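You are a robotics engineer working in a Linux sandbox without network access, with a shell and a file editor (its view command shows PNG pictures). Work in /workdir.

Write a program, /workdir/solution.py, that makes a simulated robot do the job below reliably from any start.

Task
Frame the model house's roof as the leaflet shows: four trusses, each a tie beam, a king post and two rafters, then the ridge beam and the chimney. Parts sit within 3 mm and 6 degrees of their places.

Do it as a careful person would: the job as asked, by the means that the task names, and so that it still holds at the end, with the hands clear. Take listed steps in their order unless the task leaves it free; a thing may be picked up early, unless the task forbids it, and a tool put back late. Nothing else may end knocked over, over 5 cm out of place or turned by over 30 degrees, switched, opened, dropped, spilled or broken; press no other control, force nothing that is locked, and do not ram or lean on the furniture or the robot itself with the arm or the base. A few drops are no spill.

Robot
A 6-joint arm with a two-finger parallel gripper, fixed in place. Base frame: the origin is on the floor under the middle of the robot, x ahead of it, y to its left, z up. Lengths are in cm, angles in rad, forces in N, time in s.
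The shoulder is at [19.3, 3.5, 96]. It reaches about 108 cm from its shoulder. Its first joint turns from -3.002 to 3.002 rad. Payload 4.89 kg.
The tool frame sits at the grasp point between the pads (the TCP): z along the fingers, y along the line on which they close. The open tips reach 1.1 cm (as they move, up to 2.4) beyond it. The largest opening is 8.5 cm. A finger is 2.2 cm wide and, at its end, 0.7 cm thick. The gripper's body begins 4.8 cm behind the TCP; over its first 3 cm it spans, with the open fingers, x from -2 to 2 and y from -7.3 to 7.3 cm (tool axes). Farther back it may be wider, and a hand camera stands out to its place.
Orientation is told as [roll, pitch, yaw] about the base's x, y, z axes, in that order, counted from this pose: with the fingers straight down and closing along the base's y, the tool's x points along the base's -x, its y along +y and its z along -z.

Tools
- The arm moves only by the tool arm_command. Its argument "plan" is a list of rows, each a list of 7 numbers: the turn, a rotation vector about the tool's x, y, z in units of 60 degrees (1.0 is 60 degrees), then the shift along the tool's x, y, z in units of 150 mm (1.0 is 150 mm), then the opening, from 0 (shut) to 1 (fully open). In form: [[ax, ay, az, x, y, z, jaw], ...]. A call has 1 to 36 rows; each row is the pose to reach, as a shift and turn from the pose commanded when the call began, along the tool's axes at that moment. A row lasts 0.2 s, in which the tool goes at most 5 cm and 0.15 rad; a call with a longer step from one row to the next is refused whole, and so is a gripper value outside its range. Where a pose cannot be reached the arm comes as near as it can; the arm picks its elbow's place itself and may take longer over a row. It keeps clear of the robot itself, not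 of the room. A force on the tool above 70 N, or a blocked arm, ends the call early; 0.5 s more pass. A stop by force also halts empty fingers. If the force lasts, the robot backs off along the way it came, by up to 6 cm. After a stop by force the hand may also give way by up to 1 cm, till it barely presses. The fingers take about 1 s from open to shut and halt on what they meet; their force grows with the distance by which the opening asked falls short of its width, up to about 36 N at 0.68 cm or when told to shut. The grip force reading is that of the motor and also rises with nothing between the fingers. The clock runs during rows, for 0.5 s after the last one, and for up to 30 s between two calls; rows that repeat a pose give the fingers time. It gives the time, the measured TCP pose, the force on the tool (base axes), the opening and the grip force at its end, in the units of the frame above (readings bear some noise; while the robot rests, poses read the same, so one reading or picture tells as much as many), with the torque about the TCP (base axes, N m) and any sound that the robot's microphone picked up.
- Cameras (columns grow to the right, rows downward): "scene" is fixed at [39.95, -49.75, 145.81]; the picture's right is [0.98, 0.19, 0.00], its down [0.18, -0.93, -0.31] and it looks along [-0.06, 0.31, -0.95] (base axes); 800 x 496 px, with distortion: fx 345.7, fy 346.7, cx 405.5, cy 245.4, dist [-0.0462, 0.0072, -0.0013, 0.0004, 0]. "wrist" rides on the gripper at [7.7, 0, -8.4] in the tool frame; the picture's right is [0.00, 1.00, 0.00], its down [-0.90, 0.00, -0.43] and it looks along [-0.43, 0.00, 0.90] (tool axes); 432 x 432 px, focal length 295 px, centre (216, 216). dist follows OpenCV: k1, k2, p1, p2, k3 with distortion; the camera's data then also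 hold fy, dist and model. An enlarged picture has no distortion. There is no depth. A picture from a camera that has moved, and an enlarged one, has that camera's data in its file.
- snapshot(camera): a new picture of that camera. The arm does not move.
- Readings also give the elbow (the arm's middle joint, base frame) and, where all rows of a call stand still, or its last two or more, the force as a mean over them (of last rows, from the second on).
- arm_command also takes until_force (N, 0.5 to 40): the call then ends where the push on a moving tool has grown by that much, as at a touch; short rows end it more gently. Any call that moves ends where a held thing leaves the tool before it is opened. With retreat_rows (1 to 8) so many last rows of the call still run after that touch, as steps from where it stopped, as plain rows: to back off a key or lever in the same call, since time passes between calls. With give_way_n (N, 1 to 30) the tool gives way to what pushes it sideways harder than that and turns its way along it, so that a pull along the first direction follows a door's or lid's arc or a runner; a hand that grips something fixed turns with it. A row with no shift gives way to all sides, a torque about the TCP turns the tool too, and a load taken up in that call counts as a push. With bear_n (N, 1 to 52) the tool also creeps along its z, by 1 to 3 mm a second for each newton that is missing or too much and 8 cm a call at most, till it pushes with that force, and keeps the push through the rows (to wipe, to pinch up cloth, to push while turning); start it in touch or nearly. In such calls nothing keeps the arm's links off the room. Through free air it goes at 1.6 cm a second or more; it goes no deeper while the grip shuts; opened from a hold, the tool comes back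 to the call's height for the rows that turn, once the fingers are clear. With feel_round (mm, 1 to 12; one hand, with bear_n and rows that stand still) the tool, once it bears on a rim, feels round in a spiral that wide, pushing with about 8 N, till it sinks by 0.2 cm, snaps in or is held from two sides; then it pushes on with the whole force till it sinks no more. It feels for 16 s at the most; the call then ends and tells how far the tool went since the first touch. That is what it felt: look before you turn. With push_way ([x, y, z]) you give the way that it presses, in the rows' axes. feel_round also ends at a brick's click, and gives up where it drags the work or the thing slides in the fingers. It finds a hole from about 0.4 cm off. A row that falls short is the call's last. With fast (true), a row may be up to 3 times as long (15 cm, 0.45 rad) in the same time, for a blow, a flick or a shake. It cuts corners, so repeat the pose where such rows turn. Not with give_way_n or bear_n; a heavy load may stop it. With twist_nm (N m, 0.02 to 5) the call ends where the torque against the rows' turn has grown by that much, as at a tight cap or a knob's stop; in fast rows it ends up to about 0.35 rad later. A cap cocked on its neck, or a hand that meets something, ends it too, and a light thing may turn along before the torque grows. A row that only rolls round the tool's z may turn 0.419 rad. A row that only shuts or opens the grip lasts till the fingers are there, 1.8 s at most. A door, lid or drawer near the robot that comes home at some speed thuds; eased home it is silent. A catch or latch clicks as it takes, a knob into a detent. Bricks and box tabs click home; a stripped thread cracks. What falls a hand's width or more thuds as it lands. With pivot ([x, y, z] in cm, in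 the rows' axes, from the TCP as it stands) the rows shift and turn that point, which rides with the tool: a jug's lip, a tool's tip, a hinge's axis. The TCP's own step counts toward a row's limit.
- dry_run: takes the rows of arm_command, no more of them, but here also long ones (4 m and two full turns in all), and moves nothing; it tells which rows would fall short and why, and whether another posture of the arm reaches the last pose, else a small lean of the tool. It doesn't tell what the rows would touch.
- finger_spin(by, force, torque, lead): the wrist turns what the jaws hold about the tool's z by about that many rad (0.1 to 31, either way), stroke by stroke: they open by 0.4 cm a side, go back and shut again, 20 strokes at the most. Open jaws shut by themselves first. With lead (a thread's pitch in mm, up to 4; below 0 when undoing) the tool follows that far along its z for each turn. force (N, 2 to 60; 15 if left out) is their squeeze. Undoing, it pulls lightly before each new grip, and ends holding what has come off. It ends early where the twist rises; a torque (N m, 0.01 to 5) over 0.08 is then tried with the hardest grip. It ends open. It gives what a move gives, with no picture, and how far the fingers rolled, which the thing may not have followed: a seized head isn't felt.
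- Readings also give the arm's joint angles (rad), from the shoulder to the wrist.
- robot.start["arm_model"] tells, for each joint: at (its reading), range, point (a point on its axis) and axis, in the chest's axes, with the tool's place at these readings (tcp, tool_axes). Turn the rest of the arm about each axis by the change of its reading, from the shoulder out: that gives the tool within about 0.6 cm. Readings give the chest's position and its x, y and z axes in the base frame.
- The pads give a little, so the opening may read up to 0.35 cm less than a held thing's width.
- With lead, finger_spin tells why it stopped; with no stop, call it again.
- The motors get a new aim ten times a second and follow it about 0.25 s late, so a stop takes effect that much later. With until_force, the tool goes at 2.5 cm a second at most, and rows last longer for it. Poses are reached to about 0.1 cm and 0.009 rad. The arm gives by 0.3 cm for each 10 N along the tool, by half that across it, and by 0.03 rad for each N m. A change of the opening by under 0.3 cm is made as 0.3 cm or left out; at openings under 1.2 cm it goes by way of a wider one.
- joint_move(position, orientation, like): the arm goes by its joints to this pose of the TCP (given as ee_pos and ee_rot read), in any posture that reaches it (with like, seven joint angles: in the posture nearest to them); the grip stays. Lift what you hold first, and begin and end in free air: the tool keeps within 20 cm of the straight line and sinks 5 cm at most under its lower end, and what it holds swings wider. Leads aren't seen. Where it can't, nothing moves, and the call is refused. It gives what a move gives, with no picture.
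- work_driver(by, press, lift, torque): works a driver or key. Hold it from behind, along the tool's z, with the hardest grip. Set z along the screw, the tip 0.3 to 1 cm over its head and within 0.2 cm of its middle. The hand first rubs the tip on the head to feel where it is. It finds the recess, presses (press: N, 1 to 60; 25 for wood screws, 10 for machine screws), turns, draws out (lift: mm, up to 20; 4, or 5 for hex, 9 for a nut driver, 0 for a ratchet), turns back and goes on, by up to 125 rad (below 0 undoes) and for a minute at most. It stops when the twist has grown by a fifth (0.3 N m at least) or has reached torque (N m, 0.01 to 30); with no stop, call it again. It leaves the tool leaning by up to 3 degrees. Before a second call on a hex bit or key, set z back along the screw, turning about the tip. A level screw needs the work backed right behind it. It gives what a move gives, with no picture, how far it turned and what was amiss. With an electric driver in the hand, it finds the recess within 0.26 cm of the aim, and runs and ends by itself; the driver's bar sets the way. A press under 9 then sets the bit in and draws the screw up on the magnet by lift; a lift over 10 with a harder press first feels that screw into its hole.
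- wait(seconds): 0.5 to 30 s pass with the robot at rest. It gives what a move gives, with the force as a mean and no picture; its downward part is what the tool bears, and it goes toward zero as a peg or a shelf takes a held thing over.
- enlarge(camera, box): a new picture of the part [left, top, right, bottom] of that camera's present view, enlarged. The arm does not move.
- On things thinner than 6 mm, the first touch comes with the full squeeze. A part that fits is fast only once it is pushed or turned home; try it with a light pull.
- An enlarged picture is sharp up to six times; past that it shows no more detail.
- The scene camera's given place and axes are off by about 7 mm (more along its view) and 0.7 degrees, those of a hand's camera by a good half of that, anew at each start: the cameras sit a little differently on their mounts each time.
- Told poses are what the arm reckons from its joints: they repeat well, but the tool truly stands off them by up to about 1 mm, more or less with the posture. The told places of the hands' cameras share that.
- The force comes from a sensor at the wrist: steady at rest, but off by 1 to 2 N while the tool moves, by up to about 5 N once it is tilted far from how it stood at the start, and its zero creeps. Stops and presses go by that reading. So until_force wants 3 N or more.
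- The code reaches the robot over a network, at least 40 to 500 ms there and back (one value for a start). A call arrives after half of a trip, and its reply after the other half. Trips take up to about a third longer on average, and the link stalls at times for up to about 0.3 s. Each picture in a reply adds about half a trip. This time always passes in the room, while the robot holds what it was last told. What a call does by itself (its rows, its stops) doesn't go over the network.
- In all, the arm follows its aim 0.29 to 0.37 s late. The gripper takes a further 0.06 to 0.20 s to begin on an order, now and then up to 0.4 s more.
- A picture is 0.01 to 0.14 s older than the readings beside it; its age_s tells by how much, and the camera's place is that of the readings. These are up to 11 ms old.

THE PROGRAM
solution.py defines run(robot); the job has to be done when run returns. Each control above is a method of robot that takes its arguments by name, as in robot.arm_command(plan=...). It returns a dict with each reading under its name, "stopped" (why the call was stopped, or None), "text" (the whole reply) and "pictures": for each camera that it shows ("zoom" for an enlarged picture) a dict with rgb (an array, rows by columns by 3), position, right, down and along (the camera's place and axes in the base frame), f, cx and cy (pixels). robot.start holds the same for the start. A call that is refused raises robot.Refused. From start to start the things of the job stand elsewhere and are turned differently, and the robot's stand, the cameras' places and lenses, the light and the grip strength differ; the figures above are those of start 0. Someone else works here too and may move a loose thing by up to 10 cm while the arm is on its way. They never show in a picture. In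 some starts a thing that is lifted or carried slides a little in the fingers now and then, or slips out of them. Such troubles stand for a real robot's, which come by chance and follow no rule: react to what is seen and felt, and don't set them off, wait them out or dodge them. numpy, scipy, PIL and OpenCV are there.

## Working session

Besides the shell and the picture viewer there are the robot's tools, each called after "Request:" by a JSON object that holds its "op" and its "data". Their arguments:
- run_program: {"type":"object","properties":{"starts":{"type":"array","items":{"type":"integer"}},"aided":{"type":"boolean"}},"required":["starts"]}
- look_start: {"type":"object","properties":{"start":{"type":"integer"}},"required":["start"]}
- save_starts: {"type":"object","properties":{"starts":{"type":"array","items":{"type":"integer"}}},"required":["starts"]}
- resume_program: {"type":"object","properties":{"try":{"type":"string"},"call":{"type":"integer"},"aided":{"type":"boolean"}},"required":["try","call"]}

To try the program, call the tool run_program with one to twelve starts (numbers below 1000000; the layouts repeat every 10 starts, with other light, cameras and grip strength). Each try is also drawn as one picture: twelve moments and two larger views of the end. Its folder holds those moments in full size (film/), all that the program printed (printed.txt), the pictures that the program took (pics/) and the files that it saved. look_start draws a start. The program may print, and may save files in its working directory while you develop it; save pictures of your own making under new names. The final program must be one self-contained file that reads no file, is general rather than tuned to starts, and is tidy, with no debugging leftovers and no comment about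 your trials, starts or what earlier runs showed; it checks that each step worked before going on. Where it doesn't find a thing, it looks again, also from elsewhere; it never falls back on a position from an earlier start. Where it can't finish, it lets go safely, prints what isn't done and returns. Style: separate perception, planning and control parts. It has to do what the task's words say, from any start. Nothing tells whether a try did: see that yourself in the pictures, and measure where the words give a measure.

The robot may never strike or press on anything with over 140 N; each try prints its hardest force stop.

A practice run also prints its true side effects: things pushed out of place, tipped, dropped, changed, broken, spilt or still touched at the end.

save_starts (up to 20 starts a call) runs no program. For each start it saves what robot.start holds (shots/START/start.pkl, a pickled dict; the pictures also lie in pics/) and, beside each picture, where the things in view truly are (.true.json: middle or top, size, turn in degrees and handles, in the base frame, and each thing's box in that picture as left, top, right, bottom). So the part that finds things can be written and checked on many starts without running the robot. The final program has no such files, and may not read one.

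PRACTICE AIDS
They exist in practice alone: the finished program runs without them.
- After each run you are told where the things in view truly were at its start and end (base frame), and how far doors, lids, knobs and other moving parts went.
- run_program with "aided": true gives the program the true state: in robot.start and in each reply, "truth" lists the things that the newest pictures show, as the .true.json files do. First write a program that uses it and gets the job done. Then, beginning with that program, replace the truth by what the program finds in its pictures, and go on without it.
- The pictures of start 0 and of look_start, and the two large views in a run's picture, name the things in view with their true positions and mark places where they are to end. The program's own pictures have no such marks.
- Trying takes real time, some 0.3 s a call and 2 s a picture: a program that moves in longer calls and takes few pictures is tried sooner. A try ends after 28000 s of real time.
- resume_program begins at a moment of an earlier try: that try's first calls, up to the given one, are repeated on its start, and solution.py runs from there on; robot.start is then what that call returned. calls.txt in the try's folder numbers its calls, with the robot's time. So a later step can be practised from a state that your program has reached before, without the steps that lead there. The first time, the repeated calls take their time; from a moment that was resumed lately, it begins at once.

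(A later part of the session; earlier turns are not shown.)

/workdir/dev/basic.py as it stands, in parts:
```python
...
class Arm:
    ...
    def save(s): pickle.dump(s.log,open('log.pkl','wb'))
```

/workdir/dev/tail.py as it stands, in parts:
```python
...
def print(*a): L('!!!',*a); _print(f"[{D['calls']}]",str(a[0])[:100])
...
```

Request:
{"op": "run_program", "data": {"starts": [90,91,92,93,94,95,96,97,98,99]}}

```text
start 90: the program ran to its end; ended at 1215 s after 543 calls; force stops 0; side effects: none; picture: runs/037_start90/film.png
truly, at the start (base frame, cm): model house middle [63.5, -10.0, 77.8], turned -90.0 degrees; rafter middle [73.6, 8.1, 75.2], turned 121.0 degrees; rafter middle [48.6, 12.3, 74.7], turned 59.0 degrees; rafter middle [63.4, 14.6, 77.2], turned 90.0 degrees; rafter middle [80.8, -12.9, 74.7], turned 27.0 degrees; rafter middle [45.3, 15.9, 74.7], turned -91.0 degrees; rafter middle [64.6, 31.2, 77.2], turned -49.0 degrees; rafter middle [48.9, 29.4, 75.3], turned 145.0 degrees; rafter middle [81.0, 37.6, 74.7], turned -26.0 degrees; tie beam middle [60.3, -35.2, 74.7], turned -3.0 degrees; king post middle [54.0, -51.3, 79.5], turned -100.0 degrees; tie beam middle [46.0, -35.7, 74.7], turned -88.0 degrees; king post middle [58.6, -52.2, 79.5], turned -100.0 degrees; tie beam middle [82.0, -42.0, 74.7], turned -85.0 degrees; king post middle [63.2, -53.0, 79.5], turned -100.0 degrees; tie beam middle [66.2, -42.3, 74.7], turned 3.0 degrees
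truly, at the end (base frame, cm): model house middle [63.5, -9.9, 77.8], turned -90.0 degrees; rafter middle [54.5, -6.1, 83.2], turned 90.0 degrees; rafter middle [60.4, -17.3, 83.2], turned -90.0 degrees; rafter middle [60.5, -6.1, 83.2], turned 90.0 degrees; rafter middle [54.4, -17.3, 83.2], turned -90.0 degrees; rafter middle [66.4, -17.3, 83.2], turned -90.0 degrees; rafter middle [66.4, -6.0, 83.2], turned 90.0 degrees; rafter middle [72.5, -6.0, 83.2], turned 90.0 degrees; rafter middle [72.5, -17.3, 83.2], turned -90.0 degrees; tie beam middle [54.5, -11.7, 79.9], turned 90.0 degrees; king post middle [54.4, -11.7, 84.3], turned -90.0 degrees; tie beam middle [60.4, -11.7, 79.9], turned -90.0 degrees; king post middle [60.4, -11.7, 84.3], turned -90.0 degrees; tie beam middle [72.4, -11.7, 79.9], turned -90.0 degrees; king post middle [66.4, -11.6, 84.3], turned -90.0 degrees; tie beam middle [66.4, -11.7, 79.9], turned -90.0 degrees
The roof is framed.

start 91: the program ran to its end; ended at 1964 s after 716 calls; force stops 0; side effects: none; picture: runs/037_start91/film.png
truly, at the start (base frame, cm): model house middle [62.2, 46.6, 77.8], turned 140.0 degrees; rafter middle [30.4, 48.5, 75.2], turned -95.0 degrees; rafter middle [40.7, 43.4, 74.7], turned -45.0 degrees; rafter middle [41.5, 64.6, 75.3], turned 103.0 degrees; rafter middle [15.6, 53.7, 74.7], turned -22.0 degrees; rafter middle [15.9, 79.0, 74.7], turned -70.0 degrees; rafter middle [19.9, 61.2, 75.3], turned -6.0 degrees; rafter middle [32.5, 82.2, 74.7], turned -112.0 degrees; rafter middle [37.8, 73.3, 75.1], turned 87.0 degrees; tie beam middle [69.1, 29.7, 74.7], turned 43.0 degrees; king post middle [81.3, 13.6, 79.5], turned -42.0 degrees; tie beam middle [68.7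, 22.3, 74.7], turned 52.0 degrees; king post middle [84.5, 17.0, 79.5], turned -42.0 degrees; tie beam middle [73.8, 18.2, 74.7], turned 59.0 degrees; king post middle [87.7, 20.5, 79.5], turned -42.0 degrees; tie beam middle [90.4, 8.0, 74.7], turned 63.0 degrees
truly, at the end (base frame, cm): model house middle [62.2, 46.6, 77.8], turned 140.0 degrees; rafter middle [54.7, 49.2, 83.2], turned 140.0 degrees; rafter middle [50.7, 44.5, 83.2], turned 140.0 degrees; rafter middle [62.4, 58.3, 83.2], turned 140.0 degrees; rafter middle [71.0, 51.0, 83.2], turned -40.0 degrees; rafter middle [67.1, 46.4, 83.2], turned -40.0 degrees; rafter middle [58.5, 53.7, 83.2], turned 140.0 degrees; rafter middle [63.2, 41.9, 83.2], turned -40.0 degrees; rafter middle [59.3, 37.3, 83.2], turned -39.0 degrees; tie beam middle [66.7, 54.6, 79.9], turned -40.0 degrees; king post middle [55.0, 40.9, 84.3], turned -40.0 degrees; tie beam middle [62.8, 50.1, 79.9], turned -40.0 degrees; king post middle [58.9, 45.5, 84.3], turned -40.0 degrees; tie beam middle [58.9, 45.5, 79.9], turned -40.0 degrees; king post middle [66.7, 54.6, 84.3], turned -40.0 degrees; tie beam middle [55.0, 40.9, 79.9], turned -40.0 degrees
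Trying again: a rafter is not where it was.
The roof is framed.

start 92: the program ran to its end; ended at 1621 s after 690 calls; force stops 0; side effects: none; picture: runs/037_start92/film.png
truly, at the start (base frame, cm): model house middle [46.4, 45.7, 77.8], turned 46.0 degrees; rafter middle [12.6, 59.6, 75.3], turned -141.0 degrees; rafter middle [42.9, 67.0, 74.7], turned -125.0 degrees; rafter middle [26.0, 51.2, 74.7], turned 74.0 degrees; rafter middle [34.4, 68.9, 74.7], turned 62.0 degrees; rafter middle [2.8, 62.8, 74.7], turned 142.0 degrees; rafter middle [10.8, 72.1, 77.2], turned -45.0 degrees; rafter middle [14.1, 75.5, 77.2], turned -45.0 degrees; rafter middle [20.2, 85.1, 75.0], turned 41.0 degrees; tie beam middle [53.4, 32.9, 74.7], turned 45.0 degrees; king post middle [59.6, 5.8, 79.5], turned -49.0 degrees; tie beam middle [69.1, 49.5, 74.7], turned 119.0 degrees; king post middle [63.1, 8.9, 79.5], turned -49.0 degrees; tie beam middle [56.6, 28.6, 74.7], turned -132.0 degrees; king post middle [66.7, 12.0, 79.5], turned -49.0 degrees; tie beam middle [58.7, 17.9, 74.7], turned 43.0 degrees
truly, at the end (base frame, cm): model house middle [46.4, 45.7, 77.8], turned 46.0 degrees; rafter middle [50.1, 36.7, 83.2], turned -133.0 degrees; rafter middle [49.4, 53.1, 83.2], turned 46.0 degrees; rafter middle [37.2, 49.2, 83.2], turned -133.0 degrees; rafter middle [45.0, 57.3, 83.2], turned 46.0 degrees; rafter middle [58.0, 44.8, 83.2], turned 46.0 degrees; rafter middle [41.6, 45.0, 83.2], turned -134.0 degrees; rafter middle [45.8, 40.9, 83.2], turned -134.0 degrees; rafter middle [53.7, 48.9, 83.2], turned 46.0 degrees; tie beam middle [54.0, 40.7, 79.9], turned 46.0 degrees; king post middle [41.1, 53.2, 84.3], turned -134.0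 degrees; tie beam middle [45.5, 49.1, 79.9], turned -134.0 degrees; king post middle [45.5, 49.1, 84.3], turned -134.0 degrees; tie beam middle [49.8, 44.9, 79.9], turned 46.0 degrees; king post middle [49.7, 44.9, 84.3], turned 46.0 degrees; tie beam middle [41.1, 53.2, 79.9], turned 46.0 degrees
Trying again: a part slipped out of the fingers.
The roof is framed.

start 93: the program ran to its end; ended at 1512 s after 681 calls; force stops 0; side effects: none; picture: runs/037_start93/film.png
truly, at the start (base frame, cm): model house middle [46.0, 56.9, 77.8], turned -42.0 degrees; rafter middle [57.7, 67.4, 74.7], turned 106.0 degrees; rafter middle [26.3, 68.8, 77.2], turned 127.0 degrees; rafter middle [38.7, 81.8, 75.0], turned -7.0 degrees; rafter middle [31.4, 74.7, 75.8], turned 81.0 degrees; rafter middle [14.9, 89.9, 74.7], turned -161.0 degrees; rafter middle [19.4, 61.9, 74.7], turned 134.0 degrees; rafter middle [12.9, 61.4, 74.7], turned 123.0 degrees; rafter middle [31.3, 96.8, 75.1], turned 98.0 degrees; tie beam middle [56.2, 41.7, 74.7], turned 46.0 degrees; king post middle [77.8, 22.5, 79.5], turned -27.0 degrees; tie beam middle [64.7, 39.9, 74.7], turned 31.0 degrees; king post middle [80.0, 26.7, 79.5], turned -27.0 degrees; tie beam middle [59.6, 22.1, 74.7], turned 144.0 degrees; king post middle [82.1, 30.9, 79.5], turned -27.0 degrees; tie beam middle [76.3, 40.8, 74.7], turned 37.0 degrees
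truly, at the end (base frame, cm): model house middle [46.0, 56.9, 77.8], turned -42.0 degrees; rafter middle [53.5, 54.2, 83.2], turned -42.0 degrees; rafter middle [41.1, 57.3, 83.2], turned 138.0 degrees; rafter middle [45.4, 45.3, 83.2], turned -42.0 degrees; rafter middle [37.1, 52.9, 83.2], turned 138.0 degrees; rafter middle [57.5, 58.6, 83.2], turned -42.0 degrees; rafter middle [49.2, 66.2, 83.2], turned 138.0 degrees; rafter middle [45.1, 61.7, 83.2], turned 138.0 degrees; rafter middle [49.5, 49.8, 83.2], turned -42.0 degrees; tie beam middle [41.3, 49.1, 79.9], turned 138.0 degrees; king post middle [53.4, 62.4, 84.3], turned 138.0 degrees; tie beam middle [45.3, 53.5, 79.9], turned 138.0 degrees; king post middle [49.3, 57.9, 84.3], turned 138.0 degrees; tie beam middle [53.3, 62.4, 79.9], turned -42.0 degrees; king post middle [45.3, 53.5, 84.3], turned -42.0 degrees; tie beam middle [49.3, 58.0, 79.9], turned 138.0 degrees
Trying again: the fingers met something on their way to a rafter.
The roof is framed.

start 94: the program ran to its end; ended at 1647 s after 766 calls; force stops 0; side effects: none; picture: runs/037_start94/film.png
truly, at the start (base frame, cm): model house middle [55.5, 48.5, 77.8], turned -45.0 degrees; rafter middle [23.7, 55.9, 74.7], turned 132.0 degrees; rafter middle [35.1, 45.8, 74.7], turned 121.0 degrees; rafter middle [31.9, 61.4, 75.8], turned 5.0 degrees; rafter middle [62.3, 68.9, 74.7], turned -24.0 degrees; rafter middle [13.2, 74.8, 74.7], turned 22.0 degrees; rafter middle [43.8, 82.1, 74.7], turned -168.0 degrees; rafter middle [27.9, 71.9, 75.3], turned -51.0 degrees; rafter middle [54.2, 81.7, 74.7], turned 42.0 degrees; tie beam middle [62.1, 29.2, 74.7], turned 41.0 degrees; king post middle [78.6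, 13.0, 79.5], turned -47.0 degrees; tie beam middle [74.7, 31.3, 74.7], turned -126.0 degrees; king post middle [82.0, 16.2, 79.5], turned -47.0 degrees; tie beam middle [84.1, 46.3, 74.7], turned 132.0 degrees; king post middle [85.5, 19.4, 79.5], turned -47.0 degrees; tie beam middle [79.4, 24.9, 74.7], turned 37.0 degrees
truly, at the end (base frame, cm): model house middle [55.5, 48.5, 77.8], turned -45.0 degrees; rafter middle [59.1, 57.7, 83.2], turned 135.0 degrees; rafter middle [54.8, 53.4, 83.2], turned 135.0 degrees; rafter middle [46.4, 44.9, 83.2], turned 135.0 degrees; rafter middle [54.3, 37.0, 83.2], turned -45.0 degrees; rafter middle [58.5, 41.2, 83.2], turned -45.0 degrees; rafter middle [67.0, 49.7, 83.2], turned -45.0 degrees; rafter middle [50.6, 49.2, 83.2], turned 135.0 degrees; rafter middle [62.7, 45.4, 83.2], turned -45.0 degrees; tie beam middle [50.3, 40.9, 79.9], turned 135.0 degrees; king post middle [58.8, 49.4, 84.3], turned -45.0 degrees; tie beam middle [54.5, 45.2, 79.9], turned -45.0 degrees; king post middle [54.5, 45.1, 84.3], turned -45.0 degrees; tie beam middle [58.8, 49.4, 79.9], turned 135.0 degrees; king post middle [50.3, 40.9, 84.3], turned 135.0 degrees; tie beam middle [63.0, 53.7, 79.9], turned -45.0 degrees
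Trying again: a part slipped out of the fingers.
Trying again: a part slipped out of the fingers.
Trying again: the rafter does not go into its place.
The roof is framed.

start 95: the program ran to its end; ended at 2013 s after 837 calls; force stops 0; side effects: none; picture: runs/037_start95/film.png
truly, at the start (base frame, cm): model house middle [59.7, 44.2, 77.8], turned -46.0 degrees; rafter middle [19.0, 57.5, 74.7], turned 121.0 degrees; rafter middle [44.3, 80.2, 74.7], turned 10.0 degrees; rafter middle [48.7, 58.5, 74.7], turned 14.0 degrees; rafter middle [57.9, 69.2, 74.7], turned 44.0 degrees; rafter middle [39.8, 80.0, 75.1], turned -174.0 degrees; rafter middle [17.5, 56.1, 74.7], turned 117.0 degrees; rafter middle [22.8, 78.8, 74.7], turned -10.0 degrees; rafter middle [50.8, 75.5, 74.7], turned 92.0 degrees; tie beam middle [62.1, 19.1, 74.7], turned 140.0 degrees; king post middle [81.9, 18.8, 79.5], turned -61.0 degrees; tie beam middle [75.9, 31.9, 74.7], turned 65.0 degrees; king post middle [86.0, 21.0, 79.5], turned -61.0 degrees; tie beam middle [77.6, 22.8, 74.7], turned 45.0 degrees; king post middle [90.1, 23.3, 79.5], turned -61.0 degrees; tie beam middle [101.3, 18.0, 74.7], turned -143.0 degrees
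truly, at the end (base frame, cm): model house middle [59.7, 44.2, 77.8], turned -46.0 degrees; rafter middle [67.0, 40.9, 83.2], turned -46.0 degrees; rafter middle [54.8, 44.9, 83.2], turned 133.0 degrees; rafter middle [63.6, 53.2, 83.2], turned 134.0 degrees; rafter middle [62.6, 36.8, 83.2], turned -47.0 degrees; rafter middle [50.4, 40.8, 83.2], turned 134.0 degrees; rafter middle [71.3, 45.0, 83.2], turned -47.0 degrees; rafter middle [59.2, 49.0, 83.2], turned 134.0 degrees; rafter middle [58.2, 32.6, 83.2], turned -46.0 degrees; tie beam middle [58.7, 40.8, 79.9], turned -46.0 degrees; king post middle [54.3, 36.7, 84.3], turned -46.0 degrees; tie beam middle [54.3, 36.7, 79.9], turned -46.0 degrees; king post middle [58.7, 40.8, 84.3], turned 133.0 degrees; tie beam middle [63.0, 44.9, 79.9], turned 134.0 degrees; king post middle [63.1, 44.9, 84.3], turned -46.0 degrees; tie beam middle [67.5, 49.1, 79.9], turned -46.0 degrees
Trying again: the fingers met something on their way to a rafter.
Trying again: the fingers met something on their way to a rafter.
Trying again: the fingers met something on their way to a rafter.
Trying again: the fingers did not close on a rafter.
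Trying again: a part slipped out of the fingers.
Trying again: a chimney is not where it was.
Trying again: a part slipped out of the fingers.
The roof is framed.

start 96: the program ran to its end; ended at 2096 s after 932 calls; force stops 0; side effects: none; picture: runs/037_start96/film.png
truly, at the start (base frame, cm): model house middle [52.2, 43.9, 77.8], turned -42.0 degrees; rafter middle [24.4, 48.9, 74.7], turned -49.0 degrees; rafter middle [35.6, 52.8, 75.0], turned 38.0 degrees; rafter middle [56.5, 61.8, 74.7], turned 83.0 degrees; rafter middle [27.6, 57.8, 75.3], turned -164.0 degrees; rafter middle [11.6, 63.0, 74.7], turned -143.0 degrees; rafter middle [21.3, 69.9, 77.2], turned -48.0 degrees; rafter middle [19.4, 80.3, 74.7], turned -165.0 degrees; rafter middle [22.8, 71.9, 75.3], turned 0.0 degrees; tie beam middle [61.4, 26.8, 74.7], turned -144.0 degrees; king post middle [76.0, 0.8, 79.5], turned -25.0 degrees; tie beam middle [64.8, 20.2, 74.7], turned 49.0 degrees; king post middle [78.0, 5.1, 79.5], turned -25.0 degrees; tie beam middle [73.7, 20.0, 74.7], turned -126.0 degrees; king post middle [80.0, 9.4, 79.5], turned -25.0 degrees; tie beam middle [81.3, 40.8, 74.7], turned -62.0 degrees
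truly, at the end (base frame, cm): model house middle [52.2, 43.9, 77.8], turned -42.0 degrees; rafter middle [55.3, 53.2, 83.2], turned 138.0 degrees; rafter middle [59.6, 41.2, 83.2], turned -42.0 degrees; rafter middle [63.6, 45.7, 83.2], turned -42.0 degrees; rafter middle [43.3, 39.9, 83.2], turned 138.0 degrees; rafter middle [51.6, 32.3, 83.2], turned -42.0 degrees; rafter middle [47.2, 44.3, 83.2], turned 138.0 degrees; rafter middle [55.6, 36.7, 83.2], turned -42.0 degrees; rafter middle [51.3, 48.8, 83.2], turned 138.0 degrees; tie beam middle [47.4, 36.1, 79.9], turned 138.0 degrees; king post middle [55.5, 45.0, 84.3], turned -42.0 degrees; tie beam middle [51.4, 40.5, 79.9], turned -42.0 degrees; king post middle [59.5, 49.4, 84.3], turned 138.0 degrees; tie beam middle [59.5, 49.4, 79.9], turned 138.0 degrees; king post middle [51.4, 40.5, 84.3], turned -42.0 degrees; tie beam middle [55.5, 45.0, 79.9], turned 138.0 degrees
Trying again: a part slipped out of the fingers.
Trying again: the house may have moved.
Trying again: the house may have moved.
Trying again: the post did not stay as it was put.
Trying again: a tie is not where it was.
Trying again: a post lies otherwise than thought.
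Trying again: a part slipped out of the fingers.
The roof is framed.

start 97: the program ran to its end; ended at 1417 s after 687 calls; force stops 0; side effects: none; picture: runs/037_start97/film.png
truly, at the start (base frame, cm): model house middle [38.8, 49.6, 77.8], turned -43.0 degrees; rafter middle [38.9, 76.5, 74.7], turned -123.0 degrees; rafter middle [19.8, 64.6, 75.3], turned -73.0 degrees; rafter middle [23.0, 64.3, 77.2], turned 138.0 degrees; rafter middle [51.3, 64.1, 74.7], turned 35.0 degrees; rafter middle [21.6, 92.8, 74.7], turned -119.0 degrees; rafter middle [-3.0, 80.2, 74.7], turned 25.0 degrees; rafter middle [-0.9, 61.3, 74.7], turned -23.0 degrees; rafter middle [13.0, 79.4, 75.8], turned 37.0 degrees; tie beam middle [55.5, 30.6, 74.7], turned 74.0 degrees; king post middle [61.1, 13.3, 79.5], turned -53.0 degrees; tie beam middle [48.5, 14.6, 74.7], turned -35.0 degrees; king post middle [64.9, 16.1, 79.5], turned -53.0 degrees; tie beam middle [63.8, 49.3, 74.7], turned -46.0 degrees; king post middle [68.6, 19.0, 79.5], turned -53.0 degrees; tie beam middle [64.2, 25.2, 74.7], turned 43.0 degrees
truly, at the end (base frame, cm): model house middle [38.8, 49.6, 77.8], turned -43.0 degrees; rafter middle [42.1, 42.4, 83.2], turned -43.0 degrees; rafter middle [38.0, 38.1, 83.2], turned -43.0 degrees; rafter middle [29.8, 45.8, 83.2], turned 137.0 degrees; rafter middle [34.0, 50.1, 83.2], turned 137.0 degrees; rafter middle [42.1, 58.9, 83.2], turned 137.0 degrees; rafter middle [46.2, 46.7, 83.2], turned -43.0 degrees; rafter middle [38.0, 54.5, 83.2], turned 137.0 degrees; rafter middle [50.3, 51.2, 83.2], turned -43.0 degrees; tie beam middle [38.0, 46.2, 79.9], turned 137.0 degrees; king post middle [38.0, 46.2, 84.3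], turned 136.0 degrees; tie beam middle [46.2, 55.0, 79.9], turned 137.0 degrees; king post middle [33.9, 41.9, 84.3], turned 137.0 degrees; tie beam middle [33.9, 41.9, 79.9], turned -43.0 degrees; king post middle [42.1, 50.6, 84.3], turned 136.0 degrees; tie beam middle [42.1, 50.6, 79.9], turned 137.0 degrees
Trying again: the rafter does not go into its place.
Trying again: a chimney is not where it was.
The roof is framed.

start 98: the program ran to its end; ended at 1635 s after 662 calls; force stops 0; side effects: none; picture: runs/037_start98/film.png
truly, at the start (base frame, cm): model house middle [57.3, -15.2, 77.8], turned -90.0 degrees; rafter middle [57.4, 7.1, 75.3], turned 164.0 degrees; rafter middle [44.3, 11.9, 74.7], turned -101.0 degrees; rafter middle [77.5, -11.2, 74.7], turned 17.0 degrees; rafter middle [90.6, 18.3, 74.7], turned -91.0 degrees; rafter middle [43.9, 25.0, 75.1], turned -121.0 degrees; rafter middle [59.7, 21.7, 75.3], turned -86.0 degrees; rafter middle [39.4, 11.8, 74.7], turned -89.0 degrees; rafter middle [75.6, 24.2, 74.7], turned -142.0 degrees; tie beam middle [56.6, -32.0, 74.7], turned 6.0 degrees; king post middle [50.9, -61.6, 79.5], turned -83.0 degrees; tie beam middle [77.9, -46.5, 74.7], turned -100.0 degrees; king post middle [55.6, -61.0, 79.5], turned -83.0 degrees; tie beam middle [41.1, -53.8, 74.7], turned 101.0 degrees; king post middle [60.2, -60.4, 79.5], turned -83.0 degrees; tie beam middle [62.1, -46.5, 74.7], turned 3.0 degrees
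truly, at the end (base frame, cm): model house middle [57.3, -15.2, 77.8], turned -90.0 degrees; rafter middle [48.3, -22.6, 83.2], turned -90.0 degrees; rafter middle [54.4, -11.3, 83.2], turned 90.0 degrees; rafter middle [66.2, -22.6, 83.2], turned -91.0 degrees; rafter middle [60.2, -22.7, 83.2], turned -90.0 degrees; rafter middle [54.2, -22.6, 83.2], turned -90.0 degrees; rafter middle [48.4, -11.3, 83.2], turned 90.0 degrees; rafter middle [60.3, -11.4, 83.2], turned 89.0 degrees; rafter middle [66.4, -11.4, 83.2], turned 90.0 degrees; tie beam middle [48.3, -17.0, 79.9], turned -90.0 degrees; king post middle [66.3, -17.0, 84.3], turned 89.0 degrees; tie beam middle [60.3, -17.1, 79.9], turned -90.0 degrees; king post middle [60.3, -17.0, 84.3], turned -90.0 degrees; tie beam middle [66.3, -17.0, 79.9], turned -90.0 degrees; king post middle [54.3, -16.9, 84.3], turned 90.0 degrees; tie beam middle [54.3, -16.9, 79.9], turned -90.0 degrees
The roof is framed.

start 99: the program ran to its end; ended at 1561 s after 676 calls; force stops 0; side effects: none; picture: runs/037_start99/film.png
truly, at the start (base frame, cm): model house middle [52.3, 56.3, 77.8], turned -40.0 degrees; rafter middle [15.1, 67.0, 74.7], turned 59.0 degrees; rafter middle [30.0, 88.9, 75.3], turned -42.0 degrees; rafter middle [59.0, 80.1, 74.7], turned -46.0 degrees; rafter middle [48.7, 90.9, 74.7], turned 87.0 degrees; rafter middle [26.8, 94.4, 75.3], turned -171.0 degrees; rafter middle [18.7, 86.1, 77.2], turned -44.0 degrees; rafter middle [21.9, 89.5, 77.2], turned -44.0 degrees; rafter middle [14.1, 91.2, 75.1], turned -149.0 degrees; tie beam middle [65.7, 43.3, 74.7], turned 44.0 degrees; king post middle [77.3, 24.0, 79.5], turned -70.0 degrees; tie beam middle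 [67.2, 40.2, 74.7], turned 45.0 degrees; king post middle [81.7, 25.6, 79.5], turned -70.0 degrees; tie beam middle [70.0, 37.5, 74.7], turned 43.0 degrees; king post middle [86.1, 27.2, 79.5], turned -70.0 degrees; tie beam middle [69.8, 27.5, 74.7], turned 46.0 degrees
truly, at the end (base frame, cm): model house middle [52.4, 56.3, 77.8], turned -40.0 degrees; rafter middle [51.4, 61.0, 83.2], turned 140.0 degrees; rafter middle [55.2, 65.7, 83.2], turned 140.0 degrees; rafter middle [59.9, 53.7, 83.2], turned -41.0 degrees; rafter middle [63.8, 58.4, 83.2], turned -41.0 degrees; rafter middle [52.1, 44.6, 83.2], turned -41.0 degrees; rafter middle [43.6, 51.9, 83.2], turned 139.0 degrees; rafter middle [47.4, 56.4, 83.2], turned 139.0 degrees; rafter middle [56.0, 49.2, 83.2], turned -40.0 degrees; tie beam middle [47.9, 48.2, 79.9], turned 140.0 degrees; king post middle [47.9, 48.2, 84.3], turned -41.0 degrees; tie beam middle [51.7, 52.8, 79.9], turned -40.0 degrees; king post middle [51.7, 52.8, 84.3], turned -40.0 degrees; tie beam middle [55.7, 57.4, 79.9], turned -40.0 degrees; king post middle [55.7, 57.4, 84.3], turned 140.0 degrees; tie beam middle [59.5, 62.0, 79.9], turned 139.0 degrees
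The roof is framed.
```

```bash
cd /workdir && ls runs/037_start96 runs/037_start96/film; ls runs/037_start96/pics | wc -l; ls runs/037_start96/pics | tail -8; python3 -c "
from PIL import Image
print(Image.open('runs/037_start96/film.png').size)"; tail -12 runs/037_start96/calls.txt | cut -c1-150
```

```text
runs/037_start96:
calls.txt
film
film.png
pics
printed.txt
solution.py

runs/037_start96/film:
00_0s.png
01_48s.png
02_125s.png
03_211s.png
04_335s.png
05_519s.png
06_721s.png
07_989s.png
08_1225s.png
09_1520s.png
10_1789s.png
11_2096s.png
592
989_zoom.json
989_zoom.png
991_zoom.json
991_zoom.png
993_zoom.json
993_zoom.png
996_zoom.json
996_zoom.png
(1280, 1000)
921 2078.9 s arm_command
922 2079.9 s arm_command
923 2080.1 s enlarge
924 2082.5 s arm_command
925 2085.9 s arm_command
926 2086.1 s enlarge
927 2089.3 s arm_command
928 2089.6 s enlarge
929 2092.1 s arm_command
930 2092.3 s enlarge
931 2095.2 s arm_command
932 2095.4 s enlarge
```

View /workdir/runs/037_start96/film.png

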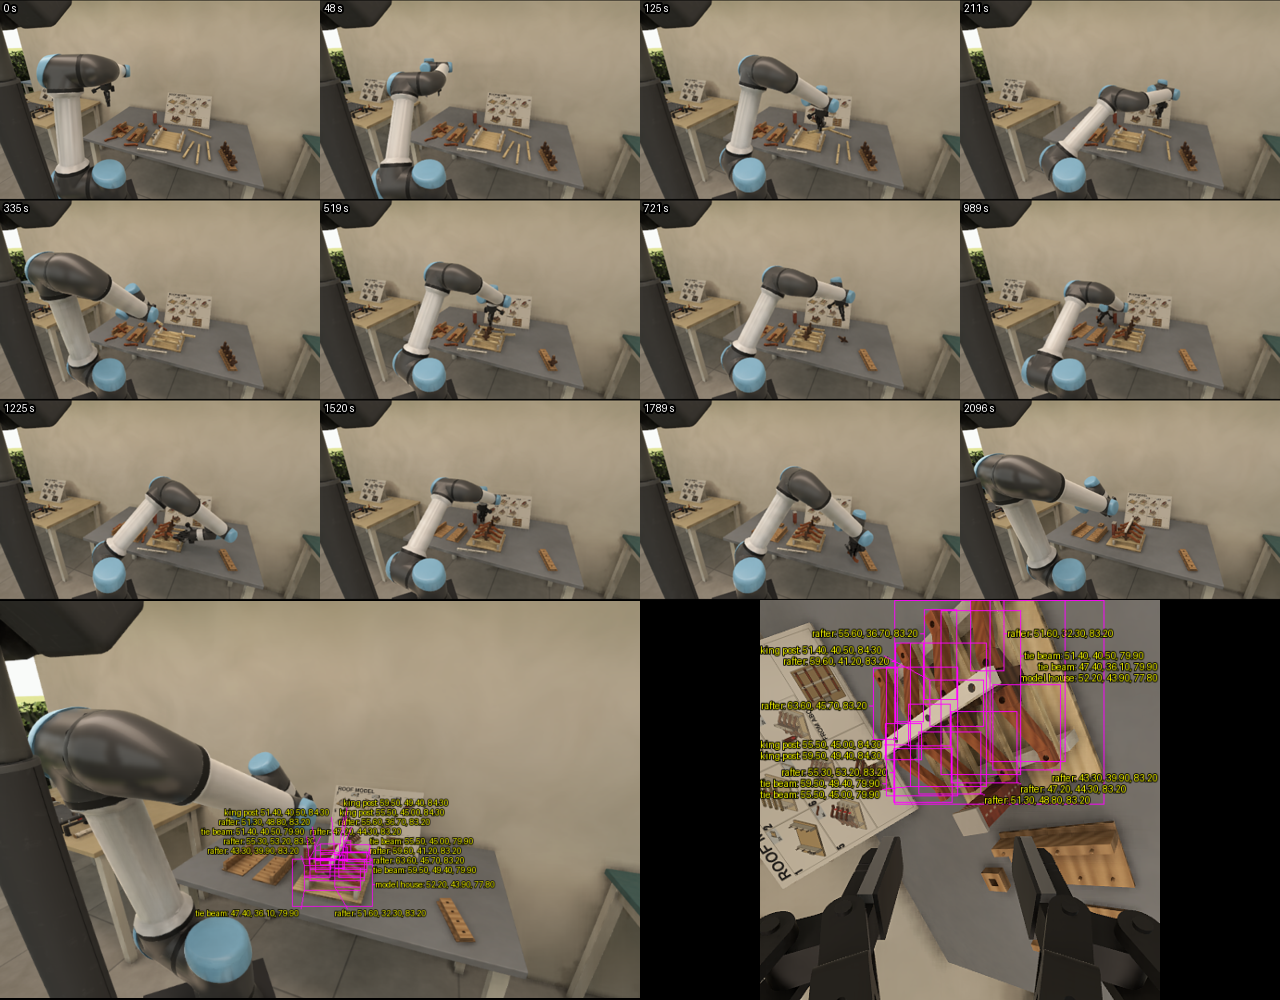

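```bash
cd /workdir && python3 - <<'E'
import glob,re,os
from PIL import Image,ImageDraw
for name,starts in (('a',range(90,95)),('b',range(95,100))):
    M=Image.new('RGB',(5*390,3*390))
    for i,s in enumerate(starts):
        fs=sorted(glob.glob(f'runs/037_start{s}/pics/*.png'),key=lambda f:int(os.path.basename(f).split('_')[0]))[-3:]
        for j,f in enumerate(fs):
            im=Image.open(f).convert('RGB').resize((390,390)); ImageDraw.Draw(im).text((4,4),f'{s} {os.path.basename(f)}',fill=(255,255,0)); M.paste(im,(i*390,j*390))
    M.save(f'v/end_{name}.png')
E
```

```text
(no output)
```

View /workdir/v/end_a.png

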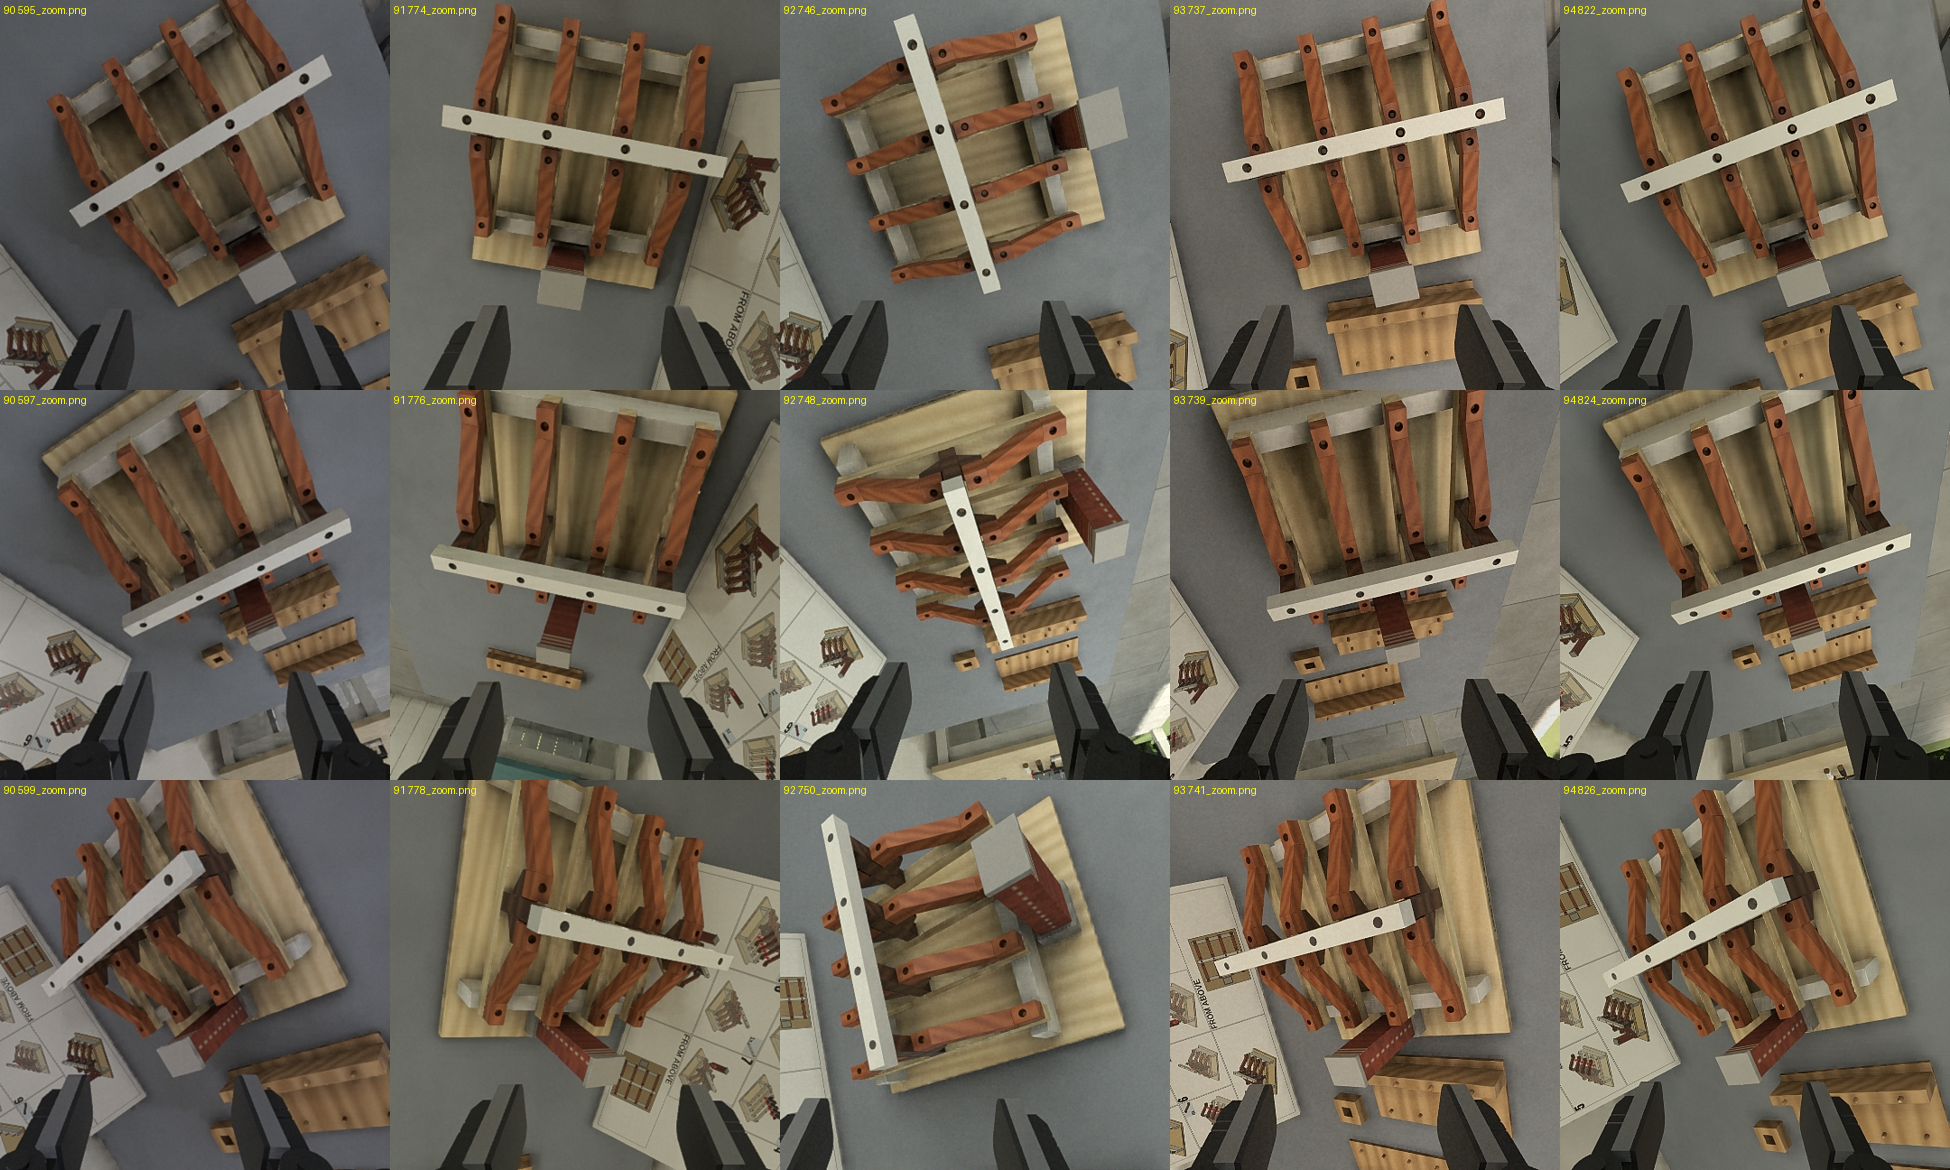

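View /workdir/v/end_b.png

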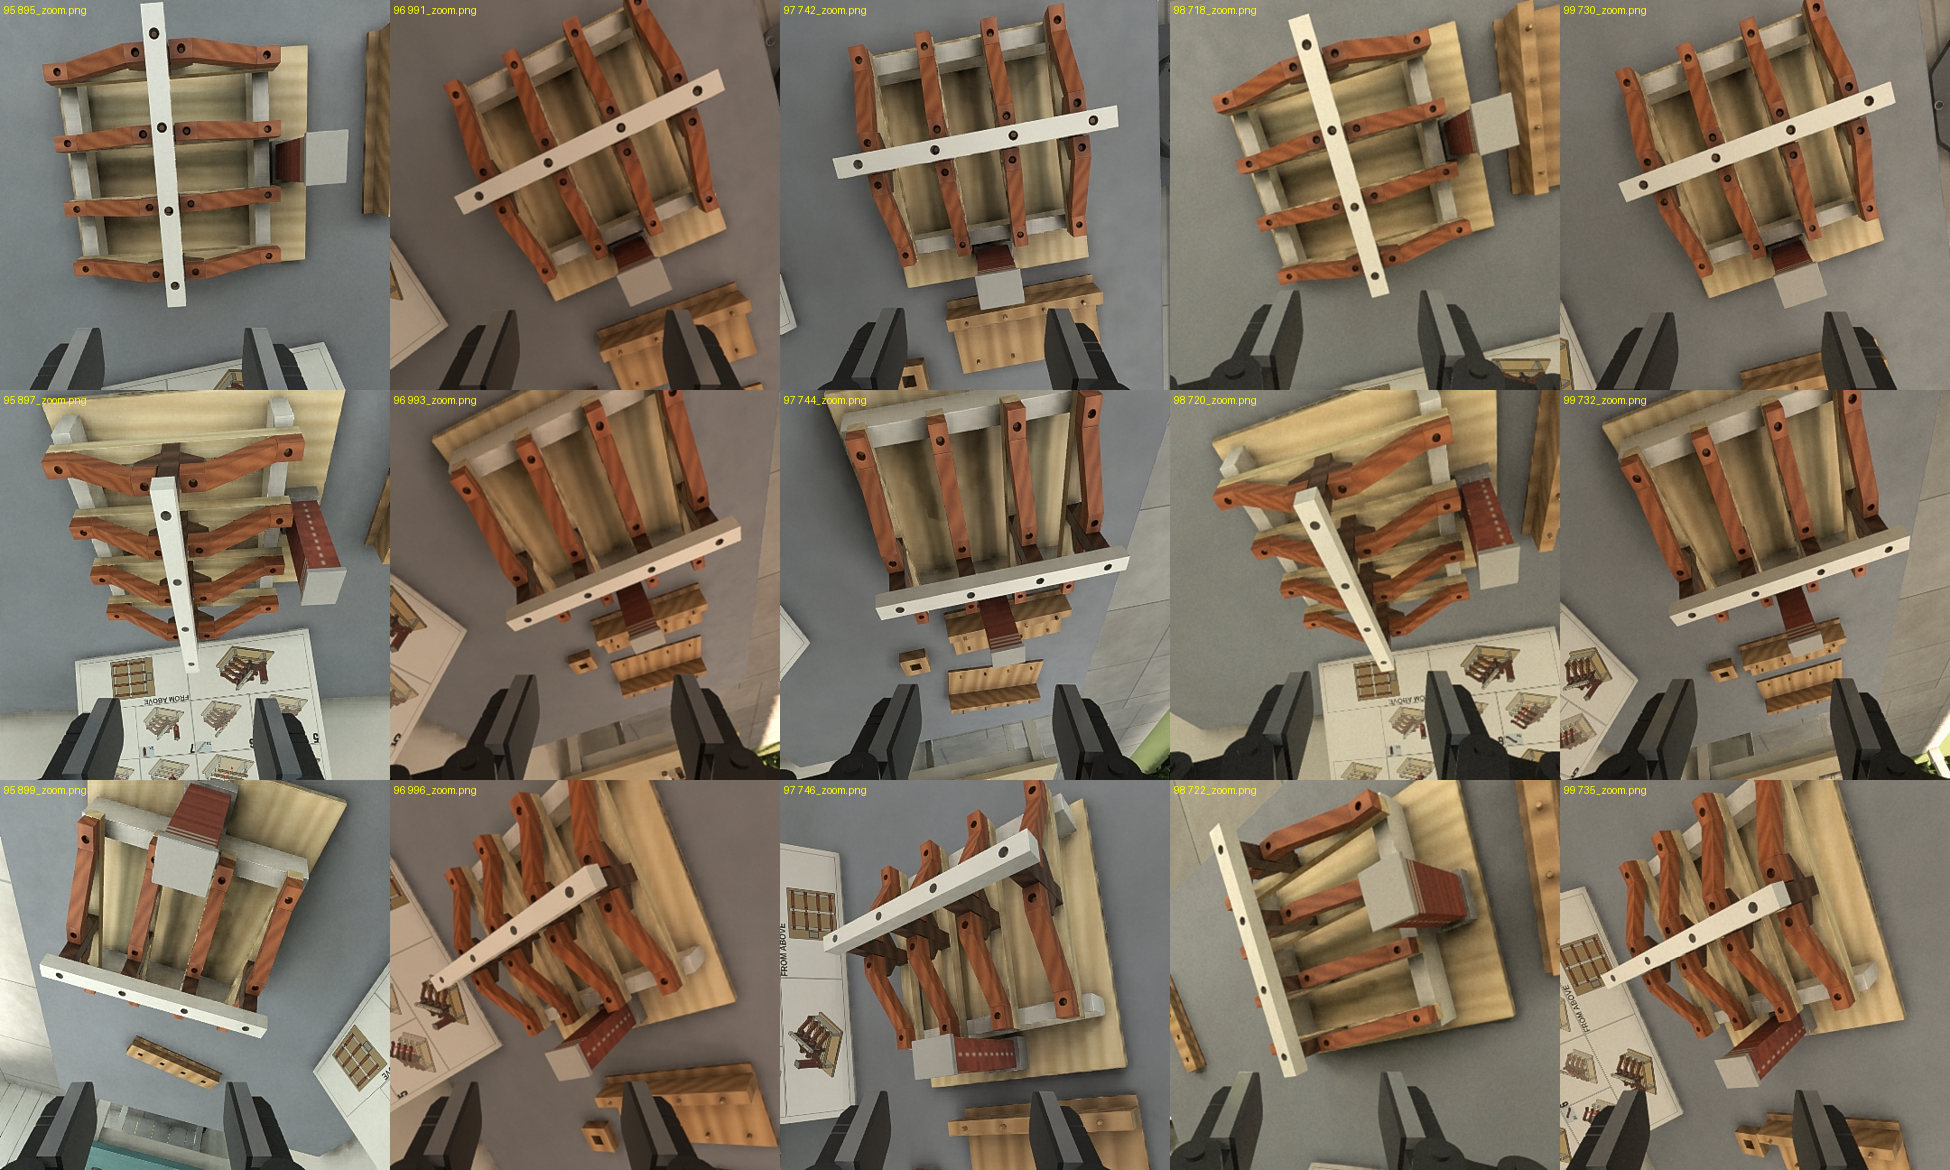

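```bash
cd /workdir && cat > dev/m37.py <<'E'
import numpy as np
# house(x,y,deg); 8 rafters; ties; posts (true end positions from the run's reply)
R={90:((63.5,-9.9,-90),[(54.5,-6.1),(60.4,-17.3),(60.5,-6.1),(54.4,-17.3),(66.4,-17.3),(66.4,-6.0),(72.5,-6.0),(72.5,-17.3)],[(54.5,-11.7),(54.4,-11.7),(60.4,-11.7),(60.4,-11.7),(72.4,-11.7),(66.4,-11.6),(66.4,-11.7)]),
91:((62.2,46.6,140),[(54.7,49.2),(50.7,44.5),(62.4,58.3),(71,51),(67.1,46.4),(58.5,53.7),(63.2,41.9),(59.3,37.3)],[(66.7,54.6),(55,40.9),(62.8,50.1),(58.9,45.5)]),
92:((46.4,45.7,46),[(50.1,36.7),(49.4,53.1),(37.2,49.2),(45,57.3),(58,44.8),(41.6,45),(45.8,40.9),(53.7,48.9)],[(54,40.7),(41.1,53.2),(45.5,49.1),(49.8,44.9),(49.7,44.9)]),
93:((46,56.9,-42),[(53.5,54.2),(41.1,57.3),(45.4,45.3),(37.1,52.9),(57.5,58.6),(49.2,66.2),(45.1,61.7),(49.5,49.8)],[(41.3,49.1),(53.4,62.4),(45.3,53.5),(49.3,57.9),(53.3,62.4),(49.3,58)]),
94:((55.5,48.5,-45),[(59.1,57.7),(54.8,53.4),(46.4,44.9),(54.3,37),(58.5,41.2),(67,49.7),(50.6,49.2),(62.7,45.4)],[(50.3,40.9),(58.8,49.4),(54.5,45.2),(54.5,45.1),(63,53.7)]),
95:((59.7,44.2,-46),[(67,40.9),(54.8,44.9),(63.6,53.2),(62.6,36.8),(50.4,40.8),(71.3,45),(59.2,49),(58.2,32.6)],[(58.7,40.8),(54.3,36.7),(63,44.9),(63.1,44.9),(67.5,49.1)]),
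96:((52.2,43.9,-42),[(55.3,53.2),(59.6,41.2),(63.6,45.7),(43.3,39.9),(51.6,32.3),(47.2,44.3),(55.6,36.7),(51.3,48.8)],[(47.4,36.1),(55.5,45),(51.4,40.5),(59.5,49.4)]),
97:((38.8,49.6,-43),[(42.1,42.4),(38,38.1),(29.8,45.8),(34,50.1),(42.1,58.9),(46.2,46.7),(38,54.5),(50.3,51.2)],[(38,46.2),(46.2,55),(33.9,41.9),(42.1,50.6)]),
98:((57.3,-15.2,-90),[(48.3,-22.6),(54.4,-11.3),(66.2,-22.6),(60.2,-22.7),(54.2,-22.6),(48.4,-11.3),(60.3,-11.4),(66.4,-11.4)],[(48.3,-17),(66.3,-17),(60.3,-17.1),(60.3,-17),(54.3,-16.9)]),
99:((52.4,56.3,-40),[(51.4,61),(55.2,65.7),(59.9,53.7),(63.8,58.4),(52.1,44.6),(43.6,51.9),(47.4,56.4),(56,49.2)],[(47.9,48.2),(51.7,52.8),(55.7,57.4),(59.5,62)])}
for s,((x,y,a),raf,mid) in R.items():
    a=np.radians(a); M=np.array([[np.cos(a),np.sin(a)],[-np.sin(a),np.cos(a)]])
    loc=lambda p:(np.array(p)-(x,y))@M.T+(-1.75,0)
    P=np.array([(sx*5.625,t) for sx in(-1,1) for t in(-9,-3,3,9)]); Q=np.array([(0,t) for t in(-9,-3,3,9)])
    d=np.linalg.norm(loc(raf)[:,None]-P,axis=2); e=np.linalg.norm(loc(mid)[:,None]-Q,axis=2)
    print(s,'rafters %.2f'%d.min(1).max(),len(set(d.argmin(1))),'ties/posts %.2f'%e.min(1).max(),len(set(e.argmin(1))))
E
python3 dev/m37.py; python3 - <<'E'
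import glob,os,json
from PIL import Image,ImageDraw
os.chdir('/workdir')
calls=[l.split() for l in open('runs/037_start96/calls.txt') if l.split() and l.split()[-1] in('enlarge','snapshot')]
fs=sorted(glob.glob('runs/037_start96/pics/*.png'),key=lambda f:int(os.path.basename(f).split('_')[0]))
fs=[f for f in fs if not os.path.basename(f).startswith('000')]
print(len(calls),len(fs))
sel=[(c,f) for c,f in zip(calls,fs) if 455<float(c[1])<800]
print(len(sel)); sel=sel[:60]
M=Image.new('RGB',(10*195,6*195))
for i,(c,f) in enumerate(sel):
    im=Image.open(f).convert('RGB').resize((195,195)); ImageDraw.Draw(im).text((2,2),f'{c[1]}s {os.path.basename(f)[:3]}',fill=(255,255,0)); M.paste(im,(i%10*195,i//10*195))
M.save('v/ev96.png')
E
```

```text
90 rafters 0.10 8 ties/posts 0.11 4
91 rafters 0.18 8 ties/posts 0.10 4
92 rafters 0.10 8 ties/posts 0.09 4
93 rafters 0.10 8 ties/posts 0.08 4
94 rafters 0.14 8 ties/posts 0.13 4
95 rafters 0.16 8 ties/posts 0.15 4
96 rafters 0.12 8 ties/posts 0.10 4
97 rafters 0.14 8 ties/posts 0.09 4
98 rafters 0.16 8 ties/posts 0.15 4
99 rafters 0.18 8 ties/posts 0.14 4
294 294
57
```

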